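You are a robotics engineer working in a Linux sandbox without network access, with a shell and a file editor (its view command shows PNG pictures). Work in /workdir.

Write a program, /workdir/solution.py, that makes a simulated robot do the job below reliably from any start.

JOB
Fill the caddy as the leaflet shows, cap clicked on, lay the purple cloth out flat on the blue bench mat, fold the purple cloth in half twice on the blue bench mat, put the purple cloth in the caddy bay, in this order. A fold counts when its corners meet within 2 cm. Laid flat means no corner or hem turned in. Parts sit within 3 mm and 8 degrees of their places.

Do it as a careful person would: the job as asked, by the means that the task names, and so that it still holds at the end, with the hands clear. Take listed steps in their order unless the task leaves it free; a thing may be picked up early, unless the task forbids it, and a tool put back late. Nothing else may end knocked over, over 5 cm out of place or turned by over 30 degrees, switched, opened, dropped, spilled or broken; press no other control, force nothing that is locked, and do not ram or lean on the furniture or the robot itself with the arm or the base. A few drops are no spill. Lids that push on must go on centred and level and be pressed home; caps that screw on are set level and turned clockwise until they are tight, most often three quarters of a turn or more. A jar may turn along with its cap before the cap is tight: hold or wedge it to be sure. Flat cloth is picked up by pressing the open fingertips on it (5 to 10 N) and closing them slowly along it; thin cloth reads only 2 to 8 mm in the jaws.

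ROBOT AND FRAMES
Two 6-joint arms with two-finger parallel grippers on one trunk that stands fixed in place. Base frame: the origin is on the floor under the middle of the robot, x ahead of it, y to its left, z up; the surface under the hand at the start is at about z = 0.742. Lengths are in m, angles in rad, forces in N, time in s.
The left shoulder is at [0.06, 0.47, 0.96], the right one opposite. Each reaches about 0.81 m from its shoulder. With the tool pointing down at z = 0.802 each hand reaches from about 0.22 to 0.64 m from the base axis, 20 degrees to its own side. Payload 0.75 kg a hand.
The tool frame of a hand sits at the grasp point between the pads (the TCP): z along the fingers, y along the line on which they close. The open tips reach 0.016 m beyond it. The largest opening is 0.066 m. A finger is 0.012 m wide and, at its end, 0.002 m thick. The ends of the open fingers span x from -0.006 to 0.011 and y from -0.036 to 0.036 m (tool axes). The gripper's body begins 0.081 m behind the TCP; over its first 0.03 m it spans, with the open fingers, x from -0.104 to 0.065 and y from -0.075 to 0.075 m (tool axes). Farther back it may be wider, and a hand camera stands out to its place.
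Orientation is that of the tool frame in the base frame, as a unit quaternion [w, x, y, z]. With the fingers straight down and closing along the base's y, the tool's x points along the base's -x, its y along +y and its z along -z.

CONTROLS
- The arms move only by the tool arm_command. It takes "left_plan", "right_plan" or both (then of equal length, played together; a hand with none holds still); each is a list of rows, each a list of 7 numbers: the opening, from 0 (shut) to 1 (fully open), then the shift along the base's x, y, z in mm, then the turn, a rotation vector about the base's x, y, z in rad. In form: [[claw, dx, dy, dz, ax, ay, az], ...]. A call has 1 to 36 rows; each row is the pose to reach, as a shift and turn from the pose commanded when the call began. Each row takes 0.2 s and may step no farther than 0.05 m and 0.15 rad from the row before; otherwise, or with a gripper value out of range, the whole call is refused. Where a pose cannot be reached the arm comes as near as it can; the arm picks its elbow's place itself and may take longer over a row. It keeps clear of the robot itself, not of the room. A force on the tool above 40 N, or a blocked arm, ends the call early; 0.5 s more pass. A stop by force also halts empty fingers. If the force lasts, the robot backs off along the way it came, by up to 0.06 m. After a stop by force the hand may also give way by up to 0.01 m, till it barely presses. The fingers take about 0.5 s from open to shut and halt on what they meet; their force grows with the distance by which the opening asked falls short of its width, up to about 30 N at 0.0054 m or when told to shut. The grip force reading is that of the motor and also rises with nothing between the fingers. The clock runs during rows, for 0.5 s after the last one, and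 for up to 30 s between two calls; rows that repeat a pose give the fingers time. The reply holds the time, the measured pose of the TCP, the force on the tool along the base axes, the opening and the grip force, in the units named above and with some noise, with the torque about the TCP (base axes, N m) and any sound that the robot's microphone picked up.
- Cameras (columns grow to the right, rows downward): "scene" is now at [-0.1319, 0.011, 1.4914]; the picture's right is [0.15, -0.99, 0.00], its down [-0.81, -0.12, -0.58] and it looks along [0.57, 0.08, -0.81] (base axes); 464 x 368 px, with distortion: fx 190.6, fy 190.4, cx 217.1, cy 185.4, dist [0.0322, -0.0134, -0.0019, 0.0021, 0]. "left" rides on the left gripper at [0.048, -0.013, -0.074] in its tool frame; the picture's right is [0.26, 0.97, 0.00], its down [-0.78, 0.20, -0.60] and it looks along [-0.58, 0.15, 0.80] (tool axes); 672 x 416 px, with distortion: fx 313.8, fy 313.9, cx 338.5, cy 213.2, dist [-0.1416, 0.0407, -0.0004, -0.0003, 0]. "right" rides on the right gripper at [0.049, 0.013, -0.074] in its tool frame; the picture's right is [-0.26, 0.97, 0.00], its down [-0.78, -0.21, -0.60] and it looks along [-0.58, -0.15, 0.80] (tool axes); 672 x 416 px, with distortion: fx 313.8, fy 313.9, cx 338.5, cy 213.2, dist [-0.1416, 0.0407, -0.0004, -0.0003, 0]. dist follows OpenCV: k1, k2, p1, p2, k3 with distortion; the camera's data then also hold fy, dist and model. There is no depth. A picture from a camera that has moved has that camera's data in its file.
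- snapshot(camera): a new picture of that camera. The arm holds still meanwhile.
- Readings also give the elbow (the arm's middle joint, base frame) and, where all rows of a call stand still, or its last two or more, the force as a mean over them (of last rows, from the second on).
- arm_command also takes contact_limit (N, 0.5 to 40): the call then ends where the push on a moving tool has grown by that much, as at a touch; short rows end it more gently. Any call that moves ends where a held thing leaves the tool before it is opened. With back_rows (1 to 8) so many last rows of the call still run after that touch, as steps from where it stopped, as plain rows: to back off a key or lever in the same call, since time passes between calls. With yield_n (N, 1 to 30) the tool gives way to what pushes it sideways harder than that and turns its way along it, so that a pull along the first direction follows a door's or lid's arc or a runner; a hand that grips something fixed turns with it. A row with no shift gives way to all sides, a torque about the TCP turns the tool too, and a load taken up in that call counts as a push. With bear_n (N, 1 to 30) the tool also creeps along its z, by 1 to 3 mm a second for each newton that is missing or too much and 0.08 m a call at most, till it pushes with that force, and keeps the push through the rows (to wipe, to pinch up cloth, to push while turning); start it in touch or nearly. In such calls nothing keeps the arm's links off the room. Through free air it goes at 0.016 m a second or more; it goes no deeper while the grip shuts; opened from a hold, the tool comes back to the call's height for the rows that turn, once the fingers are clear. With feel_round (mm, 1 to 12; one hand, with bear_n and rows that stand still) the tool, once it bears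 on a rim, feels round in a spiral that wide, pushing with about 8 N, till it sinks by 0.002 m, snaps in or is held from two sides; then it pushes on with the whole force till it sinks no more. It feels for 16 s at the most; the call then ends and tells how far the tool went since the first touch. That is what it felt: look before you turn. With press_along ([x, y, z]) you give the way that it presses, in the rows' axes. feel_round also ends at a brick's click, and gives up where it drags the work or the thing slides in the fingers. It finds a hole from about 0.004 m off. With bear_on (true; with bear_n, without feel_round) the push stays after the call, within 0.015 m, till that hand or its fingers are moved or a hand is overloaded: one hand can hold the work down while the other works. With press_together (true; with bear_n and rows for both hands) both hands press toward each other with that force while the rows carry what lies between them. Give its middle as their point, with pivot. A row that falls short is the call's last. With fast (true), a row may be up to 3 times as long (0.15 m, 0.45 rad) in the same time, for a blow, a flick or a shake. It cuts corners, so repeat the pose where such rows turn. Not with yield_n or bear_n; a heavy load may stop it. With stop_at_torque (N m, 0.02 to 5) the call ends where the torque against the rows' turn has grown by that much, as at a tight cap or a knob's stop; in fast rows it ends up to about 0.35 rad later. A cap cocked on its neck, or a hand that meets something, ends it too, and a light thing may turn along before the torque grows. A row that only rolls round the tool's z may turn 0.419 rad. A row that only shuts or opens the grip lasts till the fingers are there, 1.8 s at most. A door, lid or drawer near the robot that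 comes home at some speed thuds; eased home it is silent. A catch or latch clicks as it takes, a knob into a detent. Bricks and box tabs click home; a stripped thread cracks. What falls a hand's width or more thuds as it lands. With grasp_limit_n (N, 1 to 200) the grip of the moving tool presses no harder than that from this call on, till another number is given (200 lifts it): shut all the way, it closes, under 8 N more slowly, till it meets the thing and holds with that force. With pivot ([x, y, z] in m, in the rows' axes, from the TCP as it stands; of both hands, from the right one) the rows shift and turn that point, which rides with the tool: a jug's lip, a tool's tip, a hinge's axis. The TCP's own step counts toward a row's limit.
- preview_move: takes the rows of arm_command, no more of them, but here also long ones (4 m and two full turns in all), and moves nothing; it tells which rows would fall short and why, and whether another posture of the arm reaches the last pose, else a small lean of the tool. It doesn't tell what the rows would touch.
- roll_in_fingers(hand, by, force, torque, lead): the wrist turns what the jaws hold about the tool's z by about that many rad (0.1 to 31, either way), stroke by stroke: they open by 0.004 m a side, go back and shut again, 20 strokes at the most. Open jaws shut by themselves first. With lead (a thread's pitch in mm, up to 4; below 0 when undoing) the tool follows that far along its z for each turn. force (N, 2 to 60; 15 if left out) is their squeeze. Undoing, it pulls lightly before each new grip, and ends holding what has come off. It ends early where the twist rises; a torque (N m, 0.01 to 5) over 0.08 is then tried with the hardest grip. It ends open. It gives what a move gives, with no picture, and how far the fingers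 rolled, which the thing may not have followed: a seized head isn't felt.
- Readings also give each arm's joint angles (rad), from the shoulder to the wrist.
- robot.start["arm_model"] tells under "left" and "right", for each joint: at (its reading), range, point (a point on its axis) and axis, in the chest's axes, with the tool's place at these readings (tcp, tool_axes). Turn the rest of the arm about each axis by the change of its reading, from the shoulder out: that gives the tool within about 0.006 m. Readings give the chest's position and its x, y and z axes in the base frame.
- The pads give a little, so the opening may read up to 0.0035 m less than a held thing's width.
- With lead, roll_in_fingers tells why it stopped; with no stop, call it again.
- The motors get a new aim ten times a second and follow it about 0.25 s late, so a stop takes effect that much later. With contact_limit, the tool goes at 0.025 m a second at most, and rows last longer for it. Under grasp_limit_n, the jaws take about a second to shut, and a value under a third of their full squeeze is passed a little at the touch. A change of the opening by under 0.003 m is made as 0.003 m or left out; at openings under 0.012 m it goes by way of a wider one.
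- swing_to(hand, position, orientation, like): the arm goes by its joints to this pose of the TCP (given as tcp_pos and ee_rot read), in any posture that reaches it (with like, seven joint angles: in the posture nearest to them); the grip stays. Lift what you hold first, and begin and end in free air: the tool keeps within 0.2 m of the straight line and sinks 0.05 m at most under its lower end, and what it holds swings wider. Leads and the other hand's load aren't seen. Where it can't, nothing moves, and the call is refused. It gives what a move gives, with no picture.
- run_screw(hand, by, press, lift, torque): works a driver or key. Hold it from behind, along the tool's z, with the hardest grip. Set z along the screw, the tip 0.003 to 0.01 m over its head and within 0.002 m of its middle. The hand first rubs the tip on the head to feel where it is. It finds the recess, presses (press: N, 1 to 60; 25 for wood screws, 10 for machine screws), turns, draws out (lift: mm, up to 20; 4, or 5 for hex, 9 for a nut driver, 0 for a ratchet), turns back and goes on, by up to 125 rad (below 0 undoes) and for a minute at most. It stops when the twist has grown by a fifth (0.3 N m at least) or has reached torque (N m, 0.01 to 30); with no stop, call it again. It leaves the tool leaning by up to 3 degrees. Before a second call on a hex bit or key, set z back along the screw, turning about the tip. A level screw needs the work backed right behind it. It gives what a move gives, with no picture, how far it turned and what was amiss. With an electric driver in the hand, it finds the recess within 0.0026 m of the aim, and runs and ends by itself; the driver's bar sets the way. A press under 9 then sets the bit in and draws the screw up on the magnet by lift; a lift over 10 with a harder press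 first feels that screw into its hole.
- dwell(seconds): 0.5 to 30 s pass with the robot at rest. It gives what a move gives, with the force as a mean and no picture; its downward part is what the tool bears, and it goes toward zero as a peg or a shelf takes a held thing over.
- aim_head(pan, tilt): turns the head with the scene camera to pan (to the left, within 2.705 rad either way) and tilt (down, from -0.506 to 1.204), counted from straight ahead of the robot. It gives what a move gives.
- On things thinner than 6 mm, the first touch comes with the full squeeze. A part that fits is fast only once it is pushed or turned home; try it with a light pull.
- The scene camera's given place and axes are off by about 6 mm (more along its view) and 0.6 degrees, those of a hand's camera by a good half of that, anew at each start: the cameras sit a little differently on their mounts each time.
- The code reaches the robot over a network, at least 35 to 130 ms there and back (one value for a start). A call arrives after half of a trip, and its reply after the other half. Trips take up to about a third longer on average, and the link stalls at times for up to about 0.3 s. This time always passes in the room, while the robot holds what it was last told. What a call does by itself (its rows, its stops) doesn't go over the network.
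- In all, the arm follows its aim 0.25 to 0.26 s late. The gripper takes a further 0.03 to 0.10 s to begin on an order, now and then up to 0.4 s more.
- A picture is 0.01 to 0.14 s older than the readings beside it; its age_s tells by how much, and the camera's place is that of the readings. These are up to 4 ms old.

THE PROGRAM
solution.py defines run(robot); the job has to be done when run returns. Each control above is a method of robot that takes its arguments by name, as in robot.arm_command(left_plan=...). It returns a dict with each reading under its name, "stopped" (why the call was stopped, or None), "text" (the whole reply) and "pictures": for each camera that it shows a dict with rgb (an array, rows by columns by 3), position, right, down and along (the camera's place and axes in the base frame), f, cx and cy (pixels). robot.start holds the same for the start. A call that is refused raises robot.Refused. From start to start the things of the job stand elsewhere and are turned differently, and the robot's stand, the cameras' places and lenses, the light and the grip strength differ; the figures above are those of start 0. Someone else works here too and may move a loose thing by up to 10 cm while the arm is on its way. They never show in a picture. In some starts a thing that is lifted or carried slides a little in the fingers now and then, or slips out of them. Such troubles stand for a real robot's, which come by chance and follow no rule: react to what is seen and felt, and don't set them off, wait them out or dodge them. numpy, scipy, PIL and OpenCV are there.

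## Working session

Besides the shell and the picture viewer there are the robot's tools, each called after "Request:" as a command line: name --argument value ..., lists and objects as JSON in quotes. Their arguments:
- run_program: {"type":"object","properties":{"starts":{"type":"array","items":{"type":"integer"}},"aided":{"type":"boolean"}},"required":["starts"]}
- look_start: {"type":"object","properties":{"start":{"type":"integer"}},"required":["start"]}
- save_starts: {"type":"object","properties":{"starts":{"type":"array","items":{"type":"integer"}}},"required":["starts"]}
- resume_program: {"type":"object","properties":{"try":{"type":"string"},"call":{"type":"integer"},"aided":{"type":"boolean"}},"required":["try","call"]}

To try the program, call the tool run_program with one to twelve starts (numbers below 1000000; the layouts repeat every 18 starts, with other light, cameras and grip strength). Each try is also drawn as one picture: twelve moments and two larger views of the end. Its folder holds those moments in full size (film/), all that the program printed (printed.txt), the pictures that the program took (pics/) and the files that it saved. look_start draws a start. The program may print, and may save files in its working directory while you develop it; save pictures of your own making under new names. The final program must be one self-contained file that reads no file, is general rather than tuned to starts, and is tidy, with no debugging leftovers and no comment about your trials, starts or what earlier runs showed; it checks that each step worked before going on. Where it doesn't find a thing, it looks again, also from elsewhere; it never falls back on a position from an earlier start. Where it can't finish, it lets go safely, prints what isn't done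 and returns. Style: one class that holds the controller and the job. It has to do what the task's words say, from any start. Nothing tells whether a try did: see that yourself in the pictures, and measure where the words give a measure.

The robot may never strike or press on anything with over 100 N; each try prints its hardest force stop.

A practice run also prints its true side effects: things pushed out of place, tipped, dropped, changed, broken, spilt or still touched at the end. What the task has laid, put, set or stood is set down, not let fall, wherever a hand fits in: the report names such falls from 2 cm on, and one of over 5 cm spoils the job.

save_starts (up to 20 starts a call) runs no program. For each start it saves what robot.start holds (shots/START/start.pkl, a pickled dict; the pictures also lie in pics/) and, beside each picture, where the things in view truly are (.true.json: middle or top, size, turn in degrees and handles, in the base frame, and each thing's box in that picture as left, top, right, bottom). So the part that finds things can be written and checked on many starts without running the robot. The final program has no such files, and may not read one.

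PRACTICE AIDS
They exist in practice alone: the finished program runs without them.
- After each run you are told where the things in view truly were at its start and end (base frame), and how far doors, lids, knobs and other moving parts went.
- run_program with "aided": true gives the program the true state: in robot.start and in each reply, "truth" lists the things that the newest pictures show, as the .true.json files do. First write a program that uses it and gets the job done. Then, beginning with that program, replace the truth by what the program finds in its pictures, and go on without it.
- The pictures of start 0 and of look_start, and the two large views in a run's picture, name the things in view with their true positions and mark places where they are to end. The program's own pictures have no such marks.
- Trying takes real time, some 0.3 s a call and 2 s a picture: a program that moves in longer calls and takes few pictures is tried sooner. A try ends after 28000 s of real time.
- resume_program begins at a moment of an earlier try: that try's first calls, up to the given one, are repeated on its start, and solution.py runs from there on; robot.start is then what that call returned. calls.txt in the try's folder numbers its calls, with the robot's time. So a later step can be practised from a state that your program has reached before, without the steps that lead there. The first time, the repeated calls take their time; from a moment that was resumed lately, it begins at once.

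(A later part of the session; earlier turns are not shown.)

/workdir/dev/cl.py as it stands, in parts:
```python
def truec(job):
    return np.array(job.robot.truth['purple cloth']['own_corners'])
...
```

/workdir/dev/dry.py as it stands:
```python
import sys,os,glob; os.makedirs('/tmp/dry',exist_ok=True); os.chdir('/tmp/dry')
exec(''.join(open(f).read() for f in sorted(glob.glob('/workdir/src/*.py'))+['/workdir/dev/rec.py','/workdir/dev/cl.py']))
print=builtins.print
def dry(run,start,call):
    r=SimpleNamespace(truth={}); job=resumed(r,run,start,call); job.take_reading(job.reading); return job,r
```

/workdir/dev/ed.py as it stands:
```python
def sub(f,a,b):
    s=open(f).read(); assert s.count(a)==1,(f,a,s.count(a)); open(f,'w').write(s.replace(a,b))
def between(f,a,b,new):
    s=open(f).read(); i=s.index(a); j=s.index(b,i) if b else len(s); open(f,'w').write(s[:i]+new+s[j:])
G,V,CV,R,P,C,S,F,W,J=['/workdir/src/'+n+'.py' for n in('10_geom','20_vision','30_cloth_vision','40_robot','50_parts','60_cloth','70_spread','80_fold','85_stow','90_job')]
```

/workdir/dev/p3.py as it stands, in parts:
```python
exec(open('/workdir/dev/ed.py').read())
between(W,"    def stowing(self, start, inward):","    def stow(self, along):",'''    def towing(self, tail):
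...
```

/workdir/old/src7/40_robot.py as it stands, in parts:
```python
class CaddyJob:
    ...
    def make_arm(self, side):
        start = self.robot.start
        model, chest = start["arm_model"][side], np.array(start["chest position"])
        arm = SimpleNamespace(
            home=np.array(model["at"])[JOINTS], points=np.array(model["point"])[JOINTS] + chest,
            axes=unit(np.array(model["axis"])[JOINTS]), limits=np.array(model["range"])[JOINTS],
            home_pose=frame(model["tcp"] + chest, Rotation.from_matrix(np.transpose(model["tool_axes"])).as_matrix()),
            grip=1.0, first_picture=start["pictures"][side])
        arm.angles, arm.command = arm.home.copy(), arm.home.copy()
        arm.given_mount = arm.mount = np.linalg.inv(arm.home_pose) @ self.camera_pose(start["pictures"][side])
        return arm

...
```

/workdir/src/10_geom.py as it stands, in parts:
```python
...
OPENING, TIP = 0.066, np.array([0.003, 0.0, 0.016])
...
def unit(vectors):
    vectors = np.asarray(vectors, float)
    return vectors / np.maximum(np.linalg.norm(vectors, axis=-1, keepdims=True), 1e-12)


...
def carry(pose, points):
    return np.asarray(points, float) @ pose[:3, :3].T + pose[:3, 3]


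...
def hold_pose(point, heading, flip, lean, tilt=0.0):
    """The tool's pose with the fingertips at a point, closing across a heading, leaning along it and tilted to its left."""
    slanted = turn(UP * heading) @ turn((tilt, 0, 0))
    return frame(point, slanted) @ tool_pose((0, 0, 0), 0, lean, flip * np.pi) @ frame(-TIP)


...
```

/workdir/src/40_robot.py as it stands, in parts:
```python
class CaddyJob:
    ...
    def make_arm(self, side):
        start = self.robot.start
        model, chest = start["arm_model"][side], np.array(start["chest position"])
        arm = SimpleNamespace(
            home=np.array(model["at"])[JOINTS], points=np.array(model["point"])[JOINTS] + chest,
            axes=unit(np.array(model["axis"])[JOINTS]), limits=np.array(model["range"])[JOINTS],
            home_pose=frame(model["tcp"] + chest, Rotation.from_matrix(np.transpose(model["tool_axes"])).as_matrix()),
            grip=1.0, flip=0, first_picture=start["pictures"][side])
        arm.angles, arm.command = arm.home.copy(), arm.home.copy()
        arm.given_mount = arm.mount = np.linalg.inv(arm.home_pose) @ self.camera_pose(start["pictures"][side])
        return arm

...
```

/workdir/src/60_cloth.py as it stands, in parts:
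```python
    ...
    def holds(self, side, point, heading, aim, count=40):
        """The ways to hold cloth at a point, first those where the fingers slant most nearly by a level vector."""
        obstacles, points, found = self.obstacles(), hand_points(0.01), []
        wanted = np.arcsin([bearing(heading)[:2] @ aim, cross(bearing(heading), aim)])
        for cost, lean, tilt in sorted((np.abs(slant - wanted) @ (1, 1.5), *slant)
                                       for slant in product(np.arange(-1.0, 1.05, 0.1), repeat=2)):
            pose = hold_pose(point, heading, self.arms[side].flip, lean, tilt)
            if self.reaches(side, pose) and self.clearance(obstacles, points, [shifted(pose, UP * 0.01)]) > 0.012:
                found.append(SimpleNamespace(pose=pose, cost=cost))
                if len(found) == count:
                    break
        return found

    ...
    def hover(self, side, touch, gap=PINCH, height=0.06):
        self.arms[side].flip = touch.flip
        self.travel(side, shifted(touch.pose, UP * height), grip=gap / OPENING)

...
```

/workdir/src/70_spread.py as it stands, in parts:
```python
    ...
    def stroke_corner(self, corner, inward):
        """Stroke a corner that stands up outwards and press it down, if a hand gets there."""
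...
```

```bash
cd /workdir; grep -h "ACT packet\|MISMATCH packet" runs/13[345]_start*/log.txt; grep -H "FLAT?\|ACT true" runs/13[45]_start*/log.txt | sed 's/runs.//; s/.log.txt//' | head -120
```

```text
MISMATCH packet [5, 9, 12, 101, 104, 105] z [2, 3, 9, 1]
ACT packet [152. 148. 166. 140.] [7. 6. 9. 2.]
MISMATCH packet [13, 17, 17, 19, 31, 36] z [2, 9, 12, 1]
ACT packet [154. 151. 164. 154.] [ 4.  7. 11.  1.]
MISMATCH packet [6, 7, 9, 10, 16, 17] z [5, 6, 9, 1]
ACT packet [155. 152. 161. 152.] [3. 5. 4. 4.]
MISMATCH packet [5, 11, 11, 12, 13, 17] z [3, 7, 12, 1]
ACT packet [149. 153. 159. 150.] [8. 5. 4. 1.]
MISMATCH packet [7, 11, 15, 17, 25, 26] z [2, 9, 18, 1]
ACT packet [163. 155. 147. 148.] [7. 6. 2. 3.]
MISMATCH packet [8, 15, 16, 19, 25, 26] z [3, 18, 24, 1]
ACT packet [157. 153. 155. 144.] [6. 6. 1. 4.]
MISMATCH packet [5, 5, 9, 11, 13, 14] z [3, 6, 5, 1]
ACT packet [163. 155. 154. 148.] [6. 6. 2. 2.]
MISMATCH packet [7, 8, 9, 10, 14, 15] z [3, 10, 12, 1]
ACT packet [160. 158. 154. 146.] [8. 7. 2. 3.]
MISMATCH packet [4, 6, 9, 9, 10, 10] z [3, 5, 7, 1]
ACT packet [149. 150. 159. 150.] [3. 4. 3. 2.]
MISMATCH packet [7, 7, 9, 11, 15, 17] z [2, 4, 12, 1]
ACT packet [154. 153. 154. 152.] [3. 4. 3. 2.]
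MISMATCH packet [6, 9, 11, 14, 16, 20] z [2, 4, 8, 1]
ACT packet [156. 158. 150. 141.] [4. 5. 1. 4.]
MISMATCH packet [2, 8, 9, 12, 15, 17] z [2, 1, 3, 1]
ACT packet [163. 159. 153. 139.] [5. 5. 2. 5.]
MISMATCH packet [5, 7, 10, 12, 14, 17] z [5, 7, 7, 1]
ACT packet [157. 151. 157. 148.] [2. 7. 4. 0.]
MISMATCH packet [7, 7, 7, 9, 10, 12] z [2, 8, 10, 1]
ACT packet [152. 156. 154. 147.] [2. 8. 3. 2.]
MISMATCH packet [4, 6, 7, 8, 11, 15] z [2, 1, 4, 1]
ACT packet [161. 147. 158. 145.] [2. 6. 4. 8.]
MISMATCH packet [4, 11, 12, 15, 18, 21] z [1, 1, 7, -1]
ACT packet [162. 160. 153. 140.] [5. 6. 2. 4.]
MISMATCH packet [4, 18, 21, 123, 131, 134] z [3, 3, 5, 1]
ACT packet [165. 149. 161. 154.] [ 3.  5.  6. 13.]
MISMATCH packet [6, 13, 19, 19, 30, 35] z [3, 9, 8, 1]
ACT packet [152. 166. 156. 140.] [15.  7.  3.  5.]
134_start490:ACT true [288 286 287 282] [1 3 1 7]
134_start490:FLAT? [303. 276. 286. 288.] [2. 2. 5. 4.]
134_start490:ACT true [293 297 292 291] [1 2 1 9]
134_start490:FLAT? [297. 298. 298. 295.] [0. 0. 2. 5.]
134_start490:ACT true [294 298 293 292] [1 1 1 7]
134_start490:FLAT? [297. 299. 299. 297.] [3. 1. 2. 3.]
134_start491:ACT true [264 288 243 293] [1 2 1 1]
134_start491:FLAT? [302. 273. 290. 272.] [1. 2. 4. 3.]
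134_start491:ACT true [268 298 267 291] [1 1 1 1]
134_start491:FLAT? [298. 283. 300. 282.] [2. 2. 2. 3.]
134_start491:ACT true [260 294 263 290] [1 1 1 1]
134_start491:FLAT? [304. 265. 296. 281.] [7. 3. 2. 3.]
134_start491:ACT true [293 297 292 291] [1 1 1 1]
134_start491:FLAT? [298. 298. 300. 296.] [6. 2. 3. 5.]
134_start492:ACT true [295 285 293 285] [1 3 5 1]
134_start492:FLAT? [300. 280. 291. 288.] [3. 3. 5. 3.]
134_start492:ACT true [289 298 292 298] [1 1 5 1]
134_start492:FLAT? [301. 291. 288. 296.] [1. 1. 1. 2.]
134_start492:ACT true [291 298 295 284] [1 2 4 1]
134_start492:FLAT? [298. 274. 297. 293.] [5. 3. 2. 1.]
134_start492:ACT true [297 298 295 294] [1 2 5 5]
134_start492:FLAT? [298. 298. 300. 300.] [3. 3. 1. 1.]
134_start493:ACT true [297 288 287 284] [1 2 1 1]
134_start493:FLAT? [298. 284. 288. 284.] [2. 0. 3. 2.]
134_start493:ACT true [297 296 295 295] [1 2 1 2]
134_start493:FLAT? [299. 296. 298. 296.] [1. 1. 1. 5.]
134_start494:ACT true [291 291 228 288] [1 3 1 1]
134_start494:FLAT? [305. 297. 293. 253.] [5. 3. 3. 4.]
134_start494:ACT true [295 299 291 292] [1 3 1 8]
134_start494:FLAT? [295. 298. 299. 298.] [1. 1. 2. 5.]
134_start495:ACT true [295 290 238 294] [1 3 1 1]
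134_start495:FLAT? [302. 291. 294. 271.] [4. 2. 4. 2.]
134_start495:ACT true [296 299 295 296] [1 3 1 4]
134_start495:FLAT? [299. 296. 299. 300.] [0. 1. 2. 3.]
134_start496:ACT true [296 289 239 293] [1 2 1 1]
134_start496:FLAT? [297. 285. 294. 271.] [2. 2. 6. 1.]
134_start496:ACT true [291 238 288 295] [1 1 1 1]
134_start496:ACT true [282 296 296 296] [1 1 1 1]
134_start496:FLAT? [295. 282. 302. 280.] [2. 3. 5. 3.]
134_start496:ACT true [296 297 298 298] [1 1 1 1]
134_start496:FLAT? [300. 297. 300. 297.] [2. 2. 1. 3.]
134_start497:ACT true [296 288 261 287] [1 2 1 1]
134_start497:FLAT? [298. 284. 292. 271.] [1. 3. 3. 0.]
134_start497:ACT true [297 298 296 297] [1 3 1 2]
134_start497:FLAT? [302. 299. 300. 299.] [2. 2. 2. 5.]
134_start498:ACT true [297 291 238 295] [1 2 1 1]
134_start498:FLAT? [301. 289. 291. 268.] [3. 2. 2. 1.]
134_start498:ACT true [297 299 296 296] [1 3 1 2]
134_start498:FLAT? [299. 299. 298. 299.] [2. 1. 1. 3.]
134_start499:ACT true [294 299 285 293] [1 1 3 1]
134_start499:FLAT? [295. 297. 298. 291.] [2. 2. 1. 2.]
134_start499:ACT true [290 275 287 293] [1 1 1 1]
134_start499:FLAT? [299. 275. 299. 267.] [4. 2. 2. 5.]
134_start500:ACT true [273 294 136 290] [1 1 3 1]
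134_start500:ACT true [274 293 287 298] [2 1 1 2]
134_start500:FLAT? [301. 292. 297. 289.] [ 2. 11.  3.  1.]
134_start500:ACT true [274 293 287 298] [2 1 1 2]
134_start500:FLAT? [302. 292. 296. 289.] [ 2. 11.  3.  1.]
134_start501:ACT true [297 289 290 291] [1 3 1 2]
134_start501:FLAT? [300. 292. 289. 293.] [1. 2. 2. 4.]
134_start501:ACT true [287 298 296 298] [1 3 1 2]
134_start501:FLAT? [300. 291. 289. 302.] [1. 1. 1. 5.]
134_start501:ACT true [285 297 295 298] [1 3 1 2]
134_start501:FLAT? [302. 290. 288. 298.] [5. 2. 2. 6.]
134_start501:ACT true [299 298 296 299] [1 4 1 2]
134_start501:FLAT? [299. 300. 300. 298.] [2. 3. 1. 1.]
135_start502:ACT true [298 287 289 297] [1 2 1 3]
135_start502:FLAT? [303. 298. 289. 294.] [2. 3. 4. 5.]
135_start502:ACT true [297 299 295 295] [1 2 1 2]
135_start502:FLAT? [301. 296. 300. 298.] [3. 1. 2. 6.]
135_start503:ACT true [297 291 239 292] [1 3 1 1]
135_start503:FLAT? [302. 291. 290. 269.] [3. 2. 3. 0.]
135_start503:ACT true [298 298 293 294] [1 2 1 1]
135_start503:FLAT? [301. 300. 298. 301.] [3. 1. 1. 8.]
135_start505:ACT true [267 285 293 262] [1 3 1 1]
135_start505:ACT true [285 296 297 286] [ 1  1  1 19]
135_start505:FLAT? [299. 295. 295. 294.] [10.  2.  1.  3.]
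135_start505:ACT true [285 299 297 286] [ 1  3  1 19]
135_start505:FLAT? [297. 297. 298. 299.] [9. 3. 0. 2.]
135_start505:ACT true [279 299 297 287] [ 1  2  1 19]
135_start505:FLAT? [298. 293. 297. 300.] [9. 3. 1. 3.]
135_start506:ACT true [293 276 259 292] [1 4 1 1]
135_start506:FLAT? [304. 288. 281. 273.] [1. 2. 3. 5.]
135_start506:ACT true [296 298 295 295] [1 3 1 1]
135_start506:FLAT? [299. 297. 299. 297.] [2. 1. 2. 5.]
135_start507:ACT true [296 288 293 273] [1 3 1 1]
135_start507:FLAT? [293. 282. 293. 281.] [5. 2. 6. 3.]
135_start507:ACT true [297 299 287 295] [2 1 2 2]
135_start507:FLAT? [298. 299. 301. 291.] [1. 3. 2. 3.]
135_start508:ACT true [296 290 228 291] [1 2 4 1]
135_start508:ACT true [296 298 272 297] [1 1 1 3]
135_start508:FLAT? [298. 297. 295. 273.] [2. 2. 2. 3.]
135_start508:ACT true [297 297 237 295] [1 2 1 1]
135_start508:FLAT? [297. 291. 298. 269.] [3. 2. 1. 1.]
135_start508:ACT true [296 296 286 297] [1 1 1 2]
135_start508:FLAT? [297. 295. 298. 287.] [1. 0. 3. 4.]
135_start509:ACT true [298 286 288 297] [1 2 1 1]
135_start509:FLAT? [299. 299. 288. 293.] [2. 2. 5. 1.]
135_start509:ACT true [297 298 296 295] [1 1 1 1]
135_start509:FLAT? [299. 298. 299. 298.] [2. 1. 3. 3.]
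135_start510:ACT true [296 290 251 289] [1 3 1 1]
135_start510:FLAT? [300. 290. 292. 273.] [3. 2. 4. 3.]
135_start510:ACT true [294 299 294 295] [1 3 1 1]
135_start510:FLAT? [301. 298. 298. 301.] [2. 1. 2. 7.]
135_start511:ACT true [262 288 251 263] [ 1  3 10  1]
135_start511:ACT true [296 299 295 290] [1 3 1 2]
135_start511:FLAT? [292. 295. 302. 297.] [1. 2. 2. 3.]
135_start512:ACT true [253 283 288 277] [1 3 1 1]
135_start512:ACT true [290 275 252 287] [ 1  9  1 11]
135_start512:ACT true [279 288 238 271] [-1 19  1  1]
135_start512:FLAT? [301. 269. 297. 276.] [11.  2. 14.  0.]
135_start512:ACT true [288 296 284 288] [ 1 13  1 20]
135_start512:FLAT? [299. 296. 297. 293.] [15.  2.  2.  4.]
135_start512:ACT true [286 279 290 289] [ 1  4  1 19]
135_start512:FLAT? [301. 286. 295. 272.] [14.  2.  4.  5.]
135_start512:ACT true [287 298 293 288] [ 1  7  1 19]
135_start512:FLAT? [297. 297. 298. 299.] [13.  1.  2.  5.]
135_start512:ACT true [287 297 294 290] [ 1  7  1 19]
135_start512:FLAT? [298. 297. 299. 298.] [13.  1.  2.  4.]
135_start512:ACT true [285 278 238 288] [ 1  1  1 18]
```

```bash
cd /workdir; cat > /tmp/e.py <<'EOF'
exec(open('/workdir/dev/ed.py').read())
sub(C,"hold_pose(point, heading, self.arms[side].flip, lean, tilt)","hold_pose(point, heading, 0, lean, tilt)")
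sub(C,"        self.arms[side].flip = touch.flip\n","")
sub(R,"grip=1.0, flip=0, first_picture","grip=1.0, first_picture")
EOF
python3 /tmp/e.py; grep -n "\]\.flip\|arm\.flip" src/*.py
cat > /tmp/t.py <<'EOF'
exec(open('/workdir/dev/dry.py').read())
for st in ((135,505,187),(135,512,297)):
    job,r=dry(*st)
    Cn=truec(job)[:,:2]; c0=Cn.mean(0)
    job.park=lambda s:None
    job.travel=lambda s,p,grip=None: print('  travel',s,p[:3,3].round(3),p[:3,2].round(2),p[:3,1].round(2),grip)
    job.go=lambda s,*p,**k: print('  go',s,[carry(q,TIP).round(3) for q in p])
    job.bear=lambda *a,**k:None; job.lift=lambda *a:None
    for c in Cn:
        print(st,c.round(3)); job.stroke_corner(c,unit(c0-c))
EOF
python3 /tmp/t.py; python3 dev/clean.py
```

```text
(135, 505, 187) [0.228 0.147]
  travel left [0.262 0.109 0.804] [-0.13  0.15 -0.98] [0.74 0.67 0.  ] 0.18181818181818182
  go left [array([0.258, 0.114, 0.749]), array([0.235, 0.14 , 0.747])]
(135, 505, 187) [ 0.221 -0.149]
  travel right [ 0.259 -0.113  0.803] [-0.22 -0.2  -0.96] [-0.68  0.73  0.  ] 0.18181818181818182
  go right [array([ 0.254, -0.118,  0.749]), array([ 0.228, -0.142,  0.747])]
(135, 505, 187) [ 0.518 -0.162]
  travel right [ 0.488 -0.129  0.805] [ 0.07  0.07 -1.  ] [-0.7   0.71  0.  ] 0.18181818181818182
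  go right [array([ 0.487, -0.13 ,  0.749]), array([ 0.511, -0.155,  0.747])]
(135, 505, 187) [0.511 0.123]
  travel left [0.479 0.091 0.805] [ 0.07 -0.07 -1.  ] [0.73 0.69 0.  ] 0.18181818181818182
  go left [array([0.478, 0.092, 0.749]), array([0.504, 0.116, 0.747])]
(135, 512, 297) [0.22  0.123]
  travel left [0.257 0.085 0.803] [-0.21  0.21 -0.96] [0.72 0.7  0.  ] 0.18181818181818182
  go left [array([0.251, 0.091, 0.749]), array([0.227, 0.116, 0.747])]
(135, 512, 297) [ 0.224 -0.175]
  travel right [ 0.261 -0.137  0.803] [-0.21 -0.21 -0.96] [-0.72  0.69  0.  ] 0.18181818181818182
  go right [array([ 0.255, -0.143,  0.749]), array([ 0.231, -0.168,  0.747])]
(135, 512, 297) [ 0.517 -0.172]
  travel right [ 0.486 -0.14   0.805] [ 0.07  0.07 -1.  ] [-0.72  0.69  0.  ] 0.18181818181818182
  go right [array([ 0.485, -0.141,  0.749]), array([ 0.51 , -0.165,  0.747])]
(135, 512, 297) [0.506 0.115]
  travel left [0.476 0.082 0.805] [ 0.07 -0.07 -1.  ] [0.7  0.71 0.  ] 0.18181818181818182
  go left [array([0.475, 0.083, 0.749]), array([0.499, 0.108, 0.747])]
undefined set()
unused {None, '__init__', '_'}
self undefined set()
unused local best_placements {'score'}
2042 lines; longest 147
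```

```bash
cd /workdir; cp solution.py old/cleanB.py; cp -r src old/srcB
```

```text
(no output)
```

Request:
run_program --starts '[514,515,516,517,518,519,520,521,522,523,524,525]'

```text
start 514: the program ran to its end; ended at 621 s after 255 calls; force stops 0; side effects: none; picture: runs/137_start514/film.png
truly, at the start (base frame, m): screen cleaner bottle middle [0.729, -0.419, 0.791], turned 32.0 degrees; swab tube middle [0.598, -0.126, 0.784], turned -118.0 degrees; dust brush middle [0.61, -0.304, 0.793], turned -71.0 degrees; spray cap middle [0.692, -0.317, 0.756], turned -29.0 degrees; purple cloth middle [0.5, 0.331, 0.756], its own corners [[0.507, 0.408, 0.743], [0.459, 0.349, 0.741], [0.482, 0.202, 0.741], [0.602, 0.376, 0.741]], 28% lying open; blue bench mat top [0.555, -0.15, 0.742], turned -90.0 degrees; caddy bay top [0.401, -0.335, 0.746], turned -90.0 degrees; back cover middle [0.485, -0.755, 0.748], turned -95.0 degrees; phone frame middle [0.485, -0.855, 0.745], turned -86.0 degrees
truly, at the end (base frame, m): screen cleaner bottle middle [0.53, -0.277, 0.795], turned 79.0 degrees; swab tube middle [0.529, -0.337, 0.788], turned -121.0 degrees; dust brush middle [0.529, -0.397, 0.797], turned -77.0 degrees; spray cap middle [0.53, -0.277, 0.834], turned -22.0 degrees; purple cloth middle [0.389, -0.35, 0.754], its own corners [[0.428, -0.258, 0.749], [0.431, -0.262, 0.75], [0.424, -0.26, 0.757], [0.429, -0.262, 0.747]], 25% lying open; blue bench mat top [0.555, -0.15, 0.742], turned -90.0 degrees; caddy bay top [0.395, -0.337, 0.746], turned -90.0 degrees; red scrap tray middle [0.48, 0.57, 0.754], turned -90.0 degrees; cleaning caddy middle [0.429, -0.337, 0.757], turned -90.0 degrees; back cover middle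 [0.485, -0.755, 0.748], turned -95.0 degrees; grey bumper middle [0.414, 0.795, 0.771], turned -90.0 degrees; phone bezel middle [0.48, 0.795, 0.77], turned -90.0 degrees

start 515: the program ran to its end; ended at 1077 s after 411 calls; force stops 0; side effects: none; picture: runs/137_start515/film.png
truly, at the start (base frame, m): screen cleaner bottle middle [0.661, -0.244, 0.791], turned 107.0 degrees; swab tube middle [0.62, -0.195, 0.784], turned 104.0 degrees; dust brush middle [0.663, -0.35, 0.793], turned -111.0 degrees; spray cap middle [0.616, -0.41, 0.756], turned -122.0 degrees; purple cloth middle [0.493, 0.431, 0.755], its own corners [[0.548, 0.484, 0.748], [0.465, 0.466, 0.741], [0.384, 0.352, 0.741], [0.604, 0.406, 0.741]], 30% lying open; blue bench mat top [0.555, -0.1, 0.742], turned -90.0 degrees; caddy bay top [0.401, -0.285, 0.746], turned -90.0 degrees; back cover middle [0.485, -0.705, 0.748], turned -95.0 degrees; phone frame middle [0.485, -0.805, 0.745], turned -86.0 degrees
truly, at the end (base frame, m): screen cleaner bottle middle [0.531, -0.224, 0.795], turned 56.0 degrees; swab tube middle [0.531, -0.284, 0.788], turned 79.0 degrees; dust brush middle [0.532, -0.345, 0.797], turned -121.0 degrees; spray cap middle [0.531, -0.224, 0.834], turned -103.0 degrees; purple cloth middle [0.363, -0.062, 0.747], its own corners [[0.213, -0.028, 0.683], [0.303, -0.01, 0.744], [0.521, -0.178, 0.743], [0.391, 0.023, 0.745]], 39% lying open; blue bench mat top [0.555, -0.1, 0.742], turned -90.0 degrees; caddy bay top [0.397, -0.286, 0.746], turned -90.0 degrees; red scrap tray middle [0.48, 0.62, 0.754], turned -90.0 degrees; cleaning caddy middle [0.431, -0.286, 0.757], turned -90.0 degrees; back cover middle [0.485, -0.705, 0.748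], turned -95.0 degrees; slim battery middle [0.63, -0.615, 0.756], turned -90.0 degrees
Trying again: the cloth is not neatly folded
Trying again: the cloth is not where it was
Not done: laying flat, folding and stowing the cloth (the cloth does not lie flat on the mat)

start 516: the program ran to its end; ended at 732 s after 289 calls; force stops 0; side effects: none; picture: runs/137_start516/film.png
truly, at the start (base frame, m): screen cleaner bottle middle [0.5, -0.089, 0.791], turned 172.0 degrees; swab tube middle [0.445, -0.139, 0.784], turned -153.0 degrees; dust brush middle [0.619, -0.312, 0.793], turned -84.0 degrees; spray cap middle [0.56, -0.374, 0.756], turned 31.0 degrees; purple cloth middle [0.423, 0.385, 0.756], its own corners [[0.418, 0.461, 0.741], [0.382, 0.391, 0.741], [0.396, 0.269, 0.759], [0.527, 0.431, 0.741]], 27% lying open; blue bench mat top [0.455, -0.1, 0.742], turned -90.0 degrees; caddy bay top [0.301, -0.285, 0.746], turned -90.0 degrees; cleaning caddy middle [0.335, -0.285, 0.757], turned -90.0 degrees
truly, at the end (base frame, m): screen cleaner bottle middle [0.427, -0.229, 0.795], turned 163.0 degrees; swab tube middle [0.427, -0.289, 0.788], turned -153.0 degrees; dust brush middle [0.426, -0.35, 0.797], turned -44.0 degrees; spray cap middle [0.427, -0.229, 0.834], turned 52.0 degrees; purple cloth middle [0.29, -0.3, 0.756], its own corners [[0.332, -0.212, 0.75], [0.335, -0.211, 0.752], [0.341, -0.215, 0.754], [0.33, -0.215, 0.748]], 23% lying open; blue bench mat top [0.455, -0.1, 0.742], turned -90.0 degrees; caddy bay top [0.293, -0.289, 0.746], turned -91.0 degrees; red scrap tray middle [0.38, 0.62, 0.754], turned -90.0 degrees; cleaning caddy middle [0.327, -0.289, 0.757], turned -91.0 degrees; back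 cover middle [0.385, -0.705, 0.748], turned -95.0 degrees; slim battery middle [0.53, -0.615, 0.756], turned -90.0 degrees; main board middle [0.53, -0.705, 0.756], turned -90.0 degrees; board rest middle [0.53, -0.705, 0.747], turned -90.0 degrees; phone frame middle [0.385, -0.805, 0.745], turned -86.0 degrees; grey bumper middle [0.313, 0.845, 0.771], turned -90.0 degrees

start 517: the program ran to its end; ended at 908 s after 363 calls; force stops 0; side effects: none; picture: runs/137_start517/film.png
truly, at the start (base frame, m): screen cleaner bottle middle [0.531, -0.405, 0.791], turned -111.0 degrees; swab tube middle [0.381, -0.279, 0.784], turned 59.0 degrees; dust brush middle [0.522, -0.5, 0.793], turned -109.0 degrees; spray cap middle [0.593, -0.559, 0.756], turned -141.0 degrees; purple cloth middle [0.331, 0.155, 0.757], its own corners [[0.37, 0.212, 0.742], [0.291, 0.171, 0.741], [0.262, 0.057, 0.749], [0.446, 0.16, 0.741]], 26% lying open; blue bench mat top [0.455, -0.25, 0.742], turned -90.0 degrees; caddy bay top [0.301, -0.435, 0.746], turned -90.0 degrees; cleaning caddy middle [0.335, -0.435, 0.757], turned -90.0 degrees; leaflet middle [0.637, -0.143, 0.875], turned -96.0 degrees
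truly, at the end (base frame, m): screen cleaner bottle middle [0.43, -0.381, 0.795], turned -120.0 degrees; swab tube middle [0.428, -0.439, 0.788], turned 76.0 degrees; dust brush middle [0.427, -0.499, 0.797], turned -94.0 degrees; spray cap middle [0.43, -0.381, 0.834], turned -125.0 degrees; purple cloth middle [0.357, -0.056, 0.757], its own corners [[0.249, -0.044, 0.748], [0.317, -0.035, 0.769], [0.479, -0.154, 0.744], [0.454, -0.059, 0.743]], 22% lying open; blue bench mat top [0.455, -0.25, 0.742], turned -90.0 degrees; caddy bay top [0.294, -0.438, 0.746], turned -91.0 degrees; cleaning caddy middle [0.328, -0.438, 0.757], turned -91.0 degrees; red scrap tray middle [0.38, 0.47, 0.754], turned -90.0 degrees; phone bezel middle [0.38, 0.695, 0.77], turned -90.0 degrees; rugged phone body middle [0.38, 0.695, 0.763], turned -90.0 degrees; orange bumper middle [0.446, 0.695, 0.771], turned -90.0 degrees; slim battery middle [0.53, -0.765, 0.756], turned -90.0 degrees
Trying again: no corner of the cloth can be reached
Trying again: no corner of the cloth can be reached
Trying again: no corner of the cloth can be reached
Trying again: no corner of the cloth can be reached
Trying again: no corner of the cloth can be reached
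Trying again: no corner of the cloth can be reached
Trying again: no corner of the cloth can be reached
Trying again: no corner of the cloth can be reached
Trying again: no corner of the cloth can be reached
Trying again: no corner of the cloth can be reached
Trying again: no corner of the cloth can be reached
Trying again: no corner of the cloth can be reached
Trying again: no corner of the cloth can be reached
Trying again: no corner of the cloth can be reached
Trying again: no corner of the cloth can be reached
Trying again: no corner of the cloth can be reached
Not done: laying flat, folding and stowing the cloth (the cloth does not lie flat on the mat)

start 518: the program ran to its end; ended at 1073 s after 404 calls; force stops 0; side effects: none; picture: runs/137_start518/film.png
truly, at the start (base frame, m): screen cleaner bottle middle [0.588, -0.456, 0.791], turned 55.0 degrees; swab tube middle [0.4, -0.165, 0.784], turned -137.0 degrees; dust brush middle [0.623, -0.32, 0.793], turned -86.0 degrees; spray cap middle [0.539, -0.289, 0.756], turned -70.0 degrees; purple cloth middle [0.372, 0.242, 0.755], its own corners [[0.412, 0.306, 0.75], [0.341, 0.272, 0.741], [0.276, 0.137, 0.743], [0.492, 0.246, 0.741]], 32% lying open; blue bench mat top [0.455, -0.15, 0.742], turned -90.0 degrees; caddy bay top [0.301, -0.335, 0.746], turned -90.0 degrees; cleaning caddy middle [0.335, -0.335, 0.757], turned -90.0 degrees; leaflet middle [0.581, -0.005, 0.875], turned -87.0 degrees
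truly, at the end (base frame, m): screen cleaner bottle middle [0.434, -0.283, 0.795], turned 82.0 degrees; swab tube middle [0.434, -0.345, 0.788], turned -129.0 degrees; dust brush middle [0.436, -0.404, 0.797], turned -75.0 degrees; spray cap middle [0.434, -0.283, 0.834], turned -44.0 degrees; purple cloth middle [0.341, -0.033, 0.749], its own corners [[0.487, -0.142, 0.743], [0.443, 0.134, 0.743], [0.285, 0.074, 0.743], [0.231, -0.187, 0.749]], 72% lying open; blue bench mat top [0.455, -0.15, 0.742], turned -90.0 degrees; caddy bay top [0.3, -0.347, 0.746], turned -89.0 degrees; red scrap tray middle [0.38, 0.57, 0.754], turned -90.0 degrees; cleaning caddy middle [0.334, -0.346, 0.757], turned -89.0 degrees; back cover middle [0.385, -0.755, 0.748], turned -95.0 degrees; slim battery middle [0.53, -0.665, 0.756], turned -90.0 degrees; grey bumper middle [0.314, 0.795, 0.771], turned -90.0 degrees; phone bezel middle [0.38, 0.795, 0.77], turned -90.0 degrees; cracked display middle [0.38, 0.795, 0.768], turned -90.0 degrees; rugged phone body middle [0.38, 0.795, 0.763], turned -90.0 degrees; orange bumper middle [0.446, 0.795, 0.771], turned -90.0 degrees
Not done: laying flat, folding and stowing the cloth (the cloth does not lie flat on the mat)

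start 519: the program ran to its end; ended at 585 s after 248 calls; force stops 0; side effects: none; picture: runs/137_start519/film.png
truly, at the start (base frame, m): screen cleaner bottle middle [0.437, -0.096, 0.791], turned 176.0 degrees; swab tube middle [0.617, -0.427, 0.784], turned 80.0 degrees; dust brush middle [0.613, -0.305, 0.793], turned -84.0 degrees; spray cap middle [0.594, -0.363, 0.756], turned 103.0 degrees; purple cloth middle [0.396, 0.32, 0.758], its own corners [[0.428, 0.386, 0.745], [0.352, 0.325, 0.741], [0.337, 0.214, 0.741], [0.506, 0.327, 0.746]], 26% lying open; blue bench mat top [0.455, -0.15, 0.742], turned -90.0 degrees; caddy bay top [0.301, -0.335, 0.746], turned -90.0 degrees; back cover middle [0.385, -0.755, 0.748], turned -95.0 degrees; phone frame middle [0.385, -0.855, 0.745], turned -86.0 degrees; main board middle [0.53, -0.755, 0.756], turned -90.0 degrees; board rest middle [0.53, -0.755, 0.747], turned -90.0 degrees; charging board middle [0.53, -0.845, 0.756], turned -90.0 degrees; leaflet middle [0.663, -0.012, 0.875], turned -103.0 degrees; slim battery middle [0.53, -0.665, 0.756], turned -90.0 degrees
truly, at the end (base frame, m): screen cleaner bottle middle [0.435, -0.278, 0.795], turned 158.0 degrees; swab tube middle [0.434, -0.339, 0.788], turned 125.0 degrees; dust brush middle [0.434, -0.399, 0.797], turned -74.0 degrees; spray cap middle [0.435, -0.278, 0.834], turned 149.0 degrees; purple cloth middle [0.284, -0.345, 0.755], its own corners [[0.329, -0.255, 0.748], [0.339, -0.27, 0.751], [0.33, -0.264, 0.756], [0.323, -0.256, 0.747]], 23% lying open; blue bench mat top [0.455, -0.15, 0.742], turned -90.0 degrees; caddy bay top [0.3, -0.337, 0.746], turned -91.0 degrees; red scrap tray middle [0.38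, 0.57, 0.754], turned -90.0 degrees; cleaning caddy middle [0.334, -0.337, 0.757], turned -91.0 degrees; back cover middle [0.385, -0.755, 0.748], turned -95.0 degrees; slim battery middle [0.53, -0.665, 0.756], turned -90.0 degrees; grey bumper middle [0.314, 0.795, 0.771], turned -90.0 degrees; phone bezel middle [0.38, 0.795, 0.77], turned -90.0 degrees; cracked display middle [0.38, 0.795, 0.768], turned -90.0 degrees; rugged phone body middle [0.38, 0.795, 0.763], turned -90.0 degrees; orange bumper middle [0.446, 0.795, 0.771], turned -90.0 degrees

start 520: the program ran to its end; ended at 651 s after 267 calls; force stops 0; side effects: none; picture: runs/137_start520/film.png
truly, at the start (base frame, m): screen cleaner bottle middle [0.549, -0.109, 0.791], turned -117.0 degrees; swab tube middle [0.661, -0.3, 0.784], turned -77.0 degrees; dust brush middle [0.616, -0.318, 0.793], turned -96.0 degrees; spray cap middle [0.627, -0.242, 0.756], turned -105.0 degrees; purple cloth middle [0.49, 0.391, 0.756], its own corners [[0.51, 0.469, 0.746], [0.453, 0.399, 0.741], [0.454, 0.267, 0.747], [0.608, 0.421, 0.741]], 28% lying open; blue bench mat top [0.555, -0.1, 0.742], turned -90.0 degrees; caddy bay top [0.401, -0.285, 0.746], turned -90.0 degrees; back cover middle [0.485, -0.705, 0.748], turned -95.0 degrees; phone frame middle [0.485, -0.805, 0.745], turned -86.0 degrees; main board middle [0.63, -0.705, 0.756], turned -90.0 degrees; charging board middle [0.63, -0.795, 0.756], turned -90.0 degrees; board rest middle [0.63, -0.705, 0.747], turned -90.0 degrees; slim battery middle [0.63, -0.615, 0.756], turned -90.0 degrees; leaflet middle [0.744, 0.037, 0.875], turned -103.0 degrees
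truly, at the end (base frame, m): screen cleaner bottle middle [0.533, -0.226, 0.795], turned -127.0 degrees; swab tube middle [0.532, -0.286, 0.788], turned -57.0 degrees; dust brush middle [0.531, -0.346, 0.797], turned -97.0 degrees; spray cap middle [0.533, -0.226, 0.834], turned -71.0 degrees; purple cloth middle [0.392, -0.297, 0.753], its own corners [[0.437, -0.201, 0.749], [0.441, -0.22, 0.751], [0.427, -0.216, 0.756], [0.441, -0.201, 0.748]], 26% lying open; blue bench mat top [0.555, -0.1, 0.742], turned -90.0 degrees; caddy bay top [0.398, -0.286, 0.746], turned -90.0 degrees; red scrap tray middle [0.48, 0.62, 0.754], turned -90.0 degrees; back cover middle [0.485, -0.705, 0.748], turned -95.0 degrees; cleaning caddy middle [0.432, -0.286, 0.757], turned -90.0 degrees; slim battery middle [0.63, -0.615, 0.756], turned -90.0 degrees; phone frame middle [0.485, -0.805, 0.745], turned -86.0 degrees

start 521: the program ran to its end; ended at 611 s after 243 calls; force stops 0; side effects: none; picture: runs/137_start521/film.png
truly, at the start (base frame, m): screen cleaner bottle middle [0.605, -0.136, 0.791], turned 180.0 degrees; swab tube middle [0.602, -0.365, 0.784], turned 58.0 degrees; dust brush middle [0.673, -0.45, 0.793], turned -91.0 degrees; spray cap middle [0.606, -0.421, 0.756], turned 139.0 degrees; purple cloth middle [0.393, 0.303, 0.76], its own corners [[0.432, 0.366, 0.745], [0.355, 0.314, 0.741], [0.329, 0.195, 0.746], [0.509, 0.316, 0.741]], 27% lying open; blue bench mat top [0.505, -0.2, 0.742], turned -90.0 degrees; caddy bay top [0.351, -0.385, 0.746], turned -90.0 degrees; cleaning caddy middle [0.385, -0.385, 0.757], turned -90.0 degrees; leaflet middle [0.742, -0.181, 0.875], turned -90.0 degrees
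truly, at the end (base frame, m): screen cleaner bottle middle [0.476, -0.325, 0.795], turned 138.0 degrees; swab tube middle [0.478, -0.385, 0.788], turned 87.0 degrees; dust brush middle [0.477, -0.445, 0.797], turned -60.0 degrees; spray cap middle [0.476, -0.325, 0.834], turned 119.0 degrees; purple cloth middle [0.339, -0.396, 0.757], its own corners [[0.368, -0.298, 0.748], [0.366, -0.298, 0.752], [0.349, -0.302, 0.755], [0.37, -0.305, 0.747]], 24% lying open; blue bench mat top [0.505, -0.2, 0.742], turned -90.0 degrees; caddy bay top [0.343, -0.386, 0.746], turned -90.0 degrees; red scrap tray middle [0.43, 0.52, 0.754], turned -90.0 degrees; cleaning caddy middle [0.377, -0.386, 0.757], turned -90.0 degrees; grey bumper middle [0.364, 0.745, 0.771], turned -90.0 degrees; phone bezel middle [0.43, 0.745, 0.77], turned -90.0 degrees; cracked display middle [0.43, 0.745, 0.768], turned -90.0 degrees; rugged phone body middle [0.43, 0.745, 0.763], turned -90.0 degrees; orange bumper middle [0.496, 0.745, 0.771], turned -90.0 degrees; back cover middle [0.435, -0.805, 0.748], turned -95.0 degrees; slim battery middle [0.58, -0.715, 0.756], turned -90.0 degrees

start 522: the program ran to its end; ended at 611 s after 245 calls; force stops 0; side effects: none; picture: runs/137_start522/film.png
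truly, at the start (base frame, m): screen cleaner bottle middle [0.642, -0.187, 0.791], turned -162.0 degrees; swab tube middle [0.524, -0.137, 0.784], turned 7.0 degrees; dust brush middle [0.622, -0.36, 0.793], turned -84.0 degrees; spray cap middle [0.526, -0.056, 0.756], turned 154.0 degrees; purple cloth middle [0.463, 0.302, 0.757], its own corners [[0.501, 0.352, 0.741], [0.418, 0.321, 0.741], [0.394, 0.194, 0.751], [0.58, 0.312, 0.741]], 27% lying open; blue bench mat top [0.555, -0.1, 0.742], turned -90.0 degrees; caddy bay top [0.401, -0.285, 0.746], turned -90.0 degrees; back cover middle [0.485, -0.705, 0.748], turned -95.0 degrees; phone frame middle [0.485, -0.805, 0.745], turned -86.0 degrees; main board middle [0.63, -0.705, 0.756], turned -90.0 degrees; charging board middle [0.63, -0.795, 0.756], turned -90.0 degrees; board rest middle [0.63, -0.705, 0.747], turned -90.0 degrees
truly, at the end (base frame, m): screen cleaner bottle middle [0.535, -0.228, 0.795], turned -175.0 degrees; swab tube middle [0.533, -0.289, 0.788], turned 22.0 degrees; dust brush middle [0.534, -0.348, 0.797], turned -80.0 degrees; spray cap middle [0.535, -0.228, 0.834], turned -176.0 degrees; purple cloth middle [0.39, -0.293, 0.753], its own corners [[0.43, -0.194, 0.748], [0.44, -0.216, 0.756], [0.44, -0.22, 0.757], [0.425, -0.195, 0.747]], 25% lying open; blue bench mat top [0.555, -0.1, 0.742], turned -90.0 degrees; caddy bay top [0.4, -0.287, 0.746], turned -91.0 degrees; red scrap tray middle [0.48, 0.62, 0.754], turned -90.0 degrees; back cover middle [0.485, -0.705, 0.748], turned -95.0 degrees; cleaning caddy middle [0.434, -0.287, 0.757], turned -91.0 degrees; slim battery middle [0.63, -0.615, 0.756], turned -90.0 degrees; phone frame middle [0.485, -0.805, 0.745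], turned -86.0 degrees

start 523: the program ran to its end; ended at 618 s after 247 calls; force stops 0; side effects: none; picture: runs/137_start523/film.png
truly, at the start (base frame, m): screen cleaner bottle middle [0.648, -0.327, 0.791], turned -80.0 degrees; swab tube middle [0.531, -0.343, 0.784], turned -100.0 degrees; dust brush middle [0.499, -0.453, 0.793], turned -108.0 degrees; spray cap middle [0.611, -0.434, 0.756], turned 99.0 degrees; purple cloth middle [0.441, 0.315, 0.755], its own corners [[0.45, 0.382, 0.748], [0.411, 0.316, 0.741], [0.44, 0.197, 0.741], [0.53, 0.372, 0.741]], 24% lying open; blue bench mat top [0.455, -0.15, 0.742], turned -90.0 degrees; caddy bay top [0.301, -0.335, 0.746], turned -90.0 degrees; cleaning caddy middle [0.335, -0.335, 0.757], turned -90.0 degrees; leaflet middle [0.69, -0.021, 0.875], turned -98.0 degrees
truly, at the end (base frame, m): screen cleaner bottle middle [0.43, -0.279, 0.795], turned -39.0 degrees; swab tube middle [0.43, -0.339, 0.788], turned -67.0 degrees; dust brush middle [0.43, -0.399, 0.797], turned -85.0 degrees; spray cap middle [0.43, -0.279, 0.834], turned 121.0 degrees; purple cloth middle [0.285, -0.342, 0.756], its own corners [[0.321, -0.246, 0.749], [0.323, -0.255, 0.755], [0.321, -0.257, 0.757], [0.319, -0.247, 0.748]], 24% lying open; blue bench mat top [0.455, -0.15, 0.742], turned -90.0 degrees; caddy bay top [0.296, -0.337, 0.746], turned -91.0 degrees; red scrap tray middle [0.38, 0.57, 0.754], turned -90.0 degrees; cleaning caddy middle [0.33, -0.338, 0.757], turned -91.0 degrees; back cover middle [0.385, -0.755, 0.748], turned -95.0 degrees; slim battery middle [0.53, -0.665, 0.756], turned -90.0 degrees; grey bumper middle [0.314, 0.795, 0.771], turned -90.0 degrees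; phone bezel middle [0.38, 0.795, 0.77], turned -90.0 degrees; cracked display middle [0.38, 0.795, 0.768], turned -90.0 degrees; rugged phone body middle [0.38, 0.795, 0.763], turned -90.0 degrees; orange bumper middle [0.446, 0.795, 0.771], turned -90.0 degrees

start 524: the program ran to its end; ended at 613 s after 262 calls; force stops 0; side effects: none; picture: runs/137_start524/film.png
truly, at the start (base frame, m): screen cleaner bottle middle [0.666, -0.368, 0.791], turned 75.0 degrees; swab tube middle [0.611, -0.436, 0.784], turned -158.0 degrees; dust brush middle [0.513, -0.465, 0.793], turned -114.0 degrees; spray cap middle [0.558, -0.4, 0.756], turned -14.0 degrees; purple cloth middle [0.383, 0.35, 0.755], its own corners [[0.433, 0.406, 0.746], [0.349, 0.379, 0.741], [0.28, 0.267, 0.741], [0.486, 0.322, 0.741]], 26% lying open; blue bench mat top [0.455, -0.15, 0.742], turned -90.0 degrees; caddy bay top [0.301, -0.335, 0.746], turned -90.0 degrees; cleaning caddy middle [0.335, -0.335, 0.757], turned -90.0 degrees; slim battery middle [0.53, -0.665, 0.756], turned -90.0 degrees; back cover middle [0.385, -0.755, 0.748], turned -95.0 degrees; leaflet middle [0.657, -0.084, 0.875], turned -105.0 degrees; main board middle [0.53, -0.755, 0.756], turned -90.0 degrees; board rest middle [0.53, -0.755, 0.747], turned -90.0 degrees
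truly, at the end (base frame, m): screen cleaner bottle middle [0.432, -0.279, 0.795], turned 86.0 degrees; swab tube middle [0.432, -0.339, 0.788], turned -114.0 degrees; dust brush middle [0.431, -0.399, 0.797], turned -119.0 degrees; spray cap middle [0.432, -0.279, 0.834], turned -3.0 degrees; purple cloth middle [0.3, -0.351, 0.756], its own corners [[0.352, -0.271, 0.748], [0.366, -0.268, 0.749], [0.358, -0.267, 0.757], [0.34, -0.268, 0.747]], 24% lying open; blue bench mat top [0.455, -0.15, 0.742], turned -90.0 degrees; caddy bay top [0.297, -0.337, 0.746], turned -91.0 degrees; red scrap tray middle [0.38, 0.57, 0.754], turned -90.0 degrees; cleaning caddy middle [0.331, -0.338, 0.757], turned -91.0 degrees; back cover middle [0.385, -0.755, 0.748], turned -95.0 degrees; slim battery middle [0.53, -0.665, 0.756], turned -90.0 degrees; grey bumper middle [0.314, 0.795, 0.771], turned -90.0 degrees; phone bezel middle [0.38, 0.795, 0.77], turned -90.0 degrees; cracked display middle [0.38, 0.795, 0.768], turned -90.0 degrees; rugged phone body middle [0.38, 0.795, 0.763], turned -90.0 degrees; main board middle [0.53, -0.755, 0.756], turned -90.0 degrees

start 525: the program ran to its end; ended at 1097 s after 417 calls; force stops 0; side effects: none; picture: runs/137_start525/film.png
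truly, at the start (base frame, m): screen cleaner bottle middle [0.497, -0.221, 0.791], turned -124.0 degrees; swab tube middle [0.463, -0.109, 0.784], turned 174.0 degrees; dust brush middle [0.633, -0.418, 0.793], turned -111.0 degrees; spray cap middle [0.602, -0.463, 0.756], turned 102.0 degrees; purple cloth middle [0.394, 0.218, 0.756], its own corners [[0.4, 0.283, 0.741], [0.35, 0.211, 0.741], [0.391, 0.088, 0.75], [0.49, 0.283, 0.741]], 27% lying open; blue bench mat top [0.505, -0.2, 0.742], turned -90.0 degrees; caddy bay top [0.351, -0.385, 0.746], turned -90.0 degrees; cleaning caddy middle [0.385, -0.385, 0.757], turned -90.0 degrees; leaflet middle [0.741, -0.175, 0.875], turned -93.0 degrees
truly, at the end (base frame, m): screen cleaner bottle middle [0.48, -0.326, 0.795], turned -136.0 degrees; swab tube middle [0.48, -0.387, 0.788], turned -172.0 degrees; dust brush middle [0.48, -0.447, 0.797], turned -105.0 degrees; spray cap middle [0.48, -0.326, 0.834], turned 120.0 degrees; purple cloth middle [0.393, 0.012, 0.748], its own corners [[0.511, -0.145, 0.753], [0.537, 0.129, 0.747], [0.318, 0.126, 0.744], [0.249, -0.089, 0.743]], 78% lying open; blue bench mat top [0.505, -0.2, 0.742], turned -90.0 degrees; caddy bay top [0.346, -0.386, 0.746], turned -90.0 degrees; red scrap tray middle [0.43, 0.52, 0.754], turned -90.0 degrees; cleaning caddy middle [0.38, -0.386, 0.757], turned -90.0 degrees; grey bumper middle [0.364, 0.745, 0.771], turned -90.0 degrees; phone bezel middle [0.43, 0.745, 0.77], turned -90.0 degrees; cracked display middle [0.43, 0.745, 0.768], turned -90.0 degrees; rugged phone body middle [0.43, 0.745, 0.763], turned -90.0 degrees; orange bumper middle [0.496, 0.745, 0.771], turned -90.0 degrees; back cover middle [0.435, -0.805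, 0.748], turned -95.0 degrees; slim battery middle [0.58, -0.715, 0.756], turned -90.0 degrees
Trying again: the cloth is not neatly folded
Trying again: the cloth was not carried all the way
Not done: laying flat, folding and stowing the cloth (the cloth does not lie flat on the mat)
```

```bash
cd /workdir; ls runs/137_start517 runs/137_start517/pics | head -30; for s in 515 517 518 525; do echo == $s; ls runs/137_start$s/pics | wc -l; done; sed -n 1,12p runs/137_start517/calls.txt; ls runs/137_start517/pics | tail -5; cat runs/137_start517/pics/$(ls runs/137_start517/pics | grep json | tail -1); cat dev/tile.py
```

```text
runs/137_start517:
calls.txt
film
film.png
pics
printed.txt
solution.py

runs/137_start517/pics:
000_left.json
000_left.png
000_right.json
000_right.png
000_scene.json
000_scene.png
002_scene.json
002_scene.png
005_right.json
005_right.png
007_right.json
007_right.png
010_right.json
010_right.png
012_right.json
012_right.png
015_right.json
015_right.png
018_right.json
018_right.png
020_right.json
== 515
204
== 517
206
== 518
192
== 525
192
1 4.8 s arm_command
2 4.9 s snapshot
3 12.3 s arm_command
4 12.5 s snapshot
5 15.5 s arm_command
6 15.7 s snapshot
7 18.6 s arm_command
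8 18.7 s snapshot
9 22.0 s arm_command
10 22.1 s snapshot
11 24.6 s arm_command
12 24.7 s snapshot
396_left.png
399_left.json
399_left.png
401_left.json
401_left.png
{"position": [0.3221, 0.1306, 0.8925], "right": [0.962, 0.269, -0.0464], "down": [0.2356, -0.7322, 0.6391], "along": [0.1379, -0.6258, -0.7677], "f": 313.8, "cx": 338.5, "cy": 213.2, "fy": 313.9, "dist": [-0.1416, 0.0407, -0.0004, -0.0003, 0], "model": "radial", "age_s": 0.047}import sys,glob
from PIL import Image,ImageDraw
cols,w=int(sys.argv[1]),int(sys.argv[2]); fs=sys.argv[3:]
ims=[Image.open(f).convert('RGB') for f in fs]; h=int(w*ims[0].height/ims[0].width)
S=Image.new('RGB',(cols*w,h*((len(fs)+cols-1)//cols)))
for i,(f,im) in enumerate(zip(fs,ims)):
    im=im.resize((w,h)); ImageDraw.Draw(im).text((2,2),f[-22:],fill='yellow'); S.paste(im,(i%cols*w,i//cols*h))
S.save('/workdir/pics/a.png')
```

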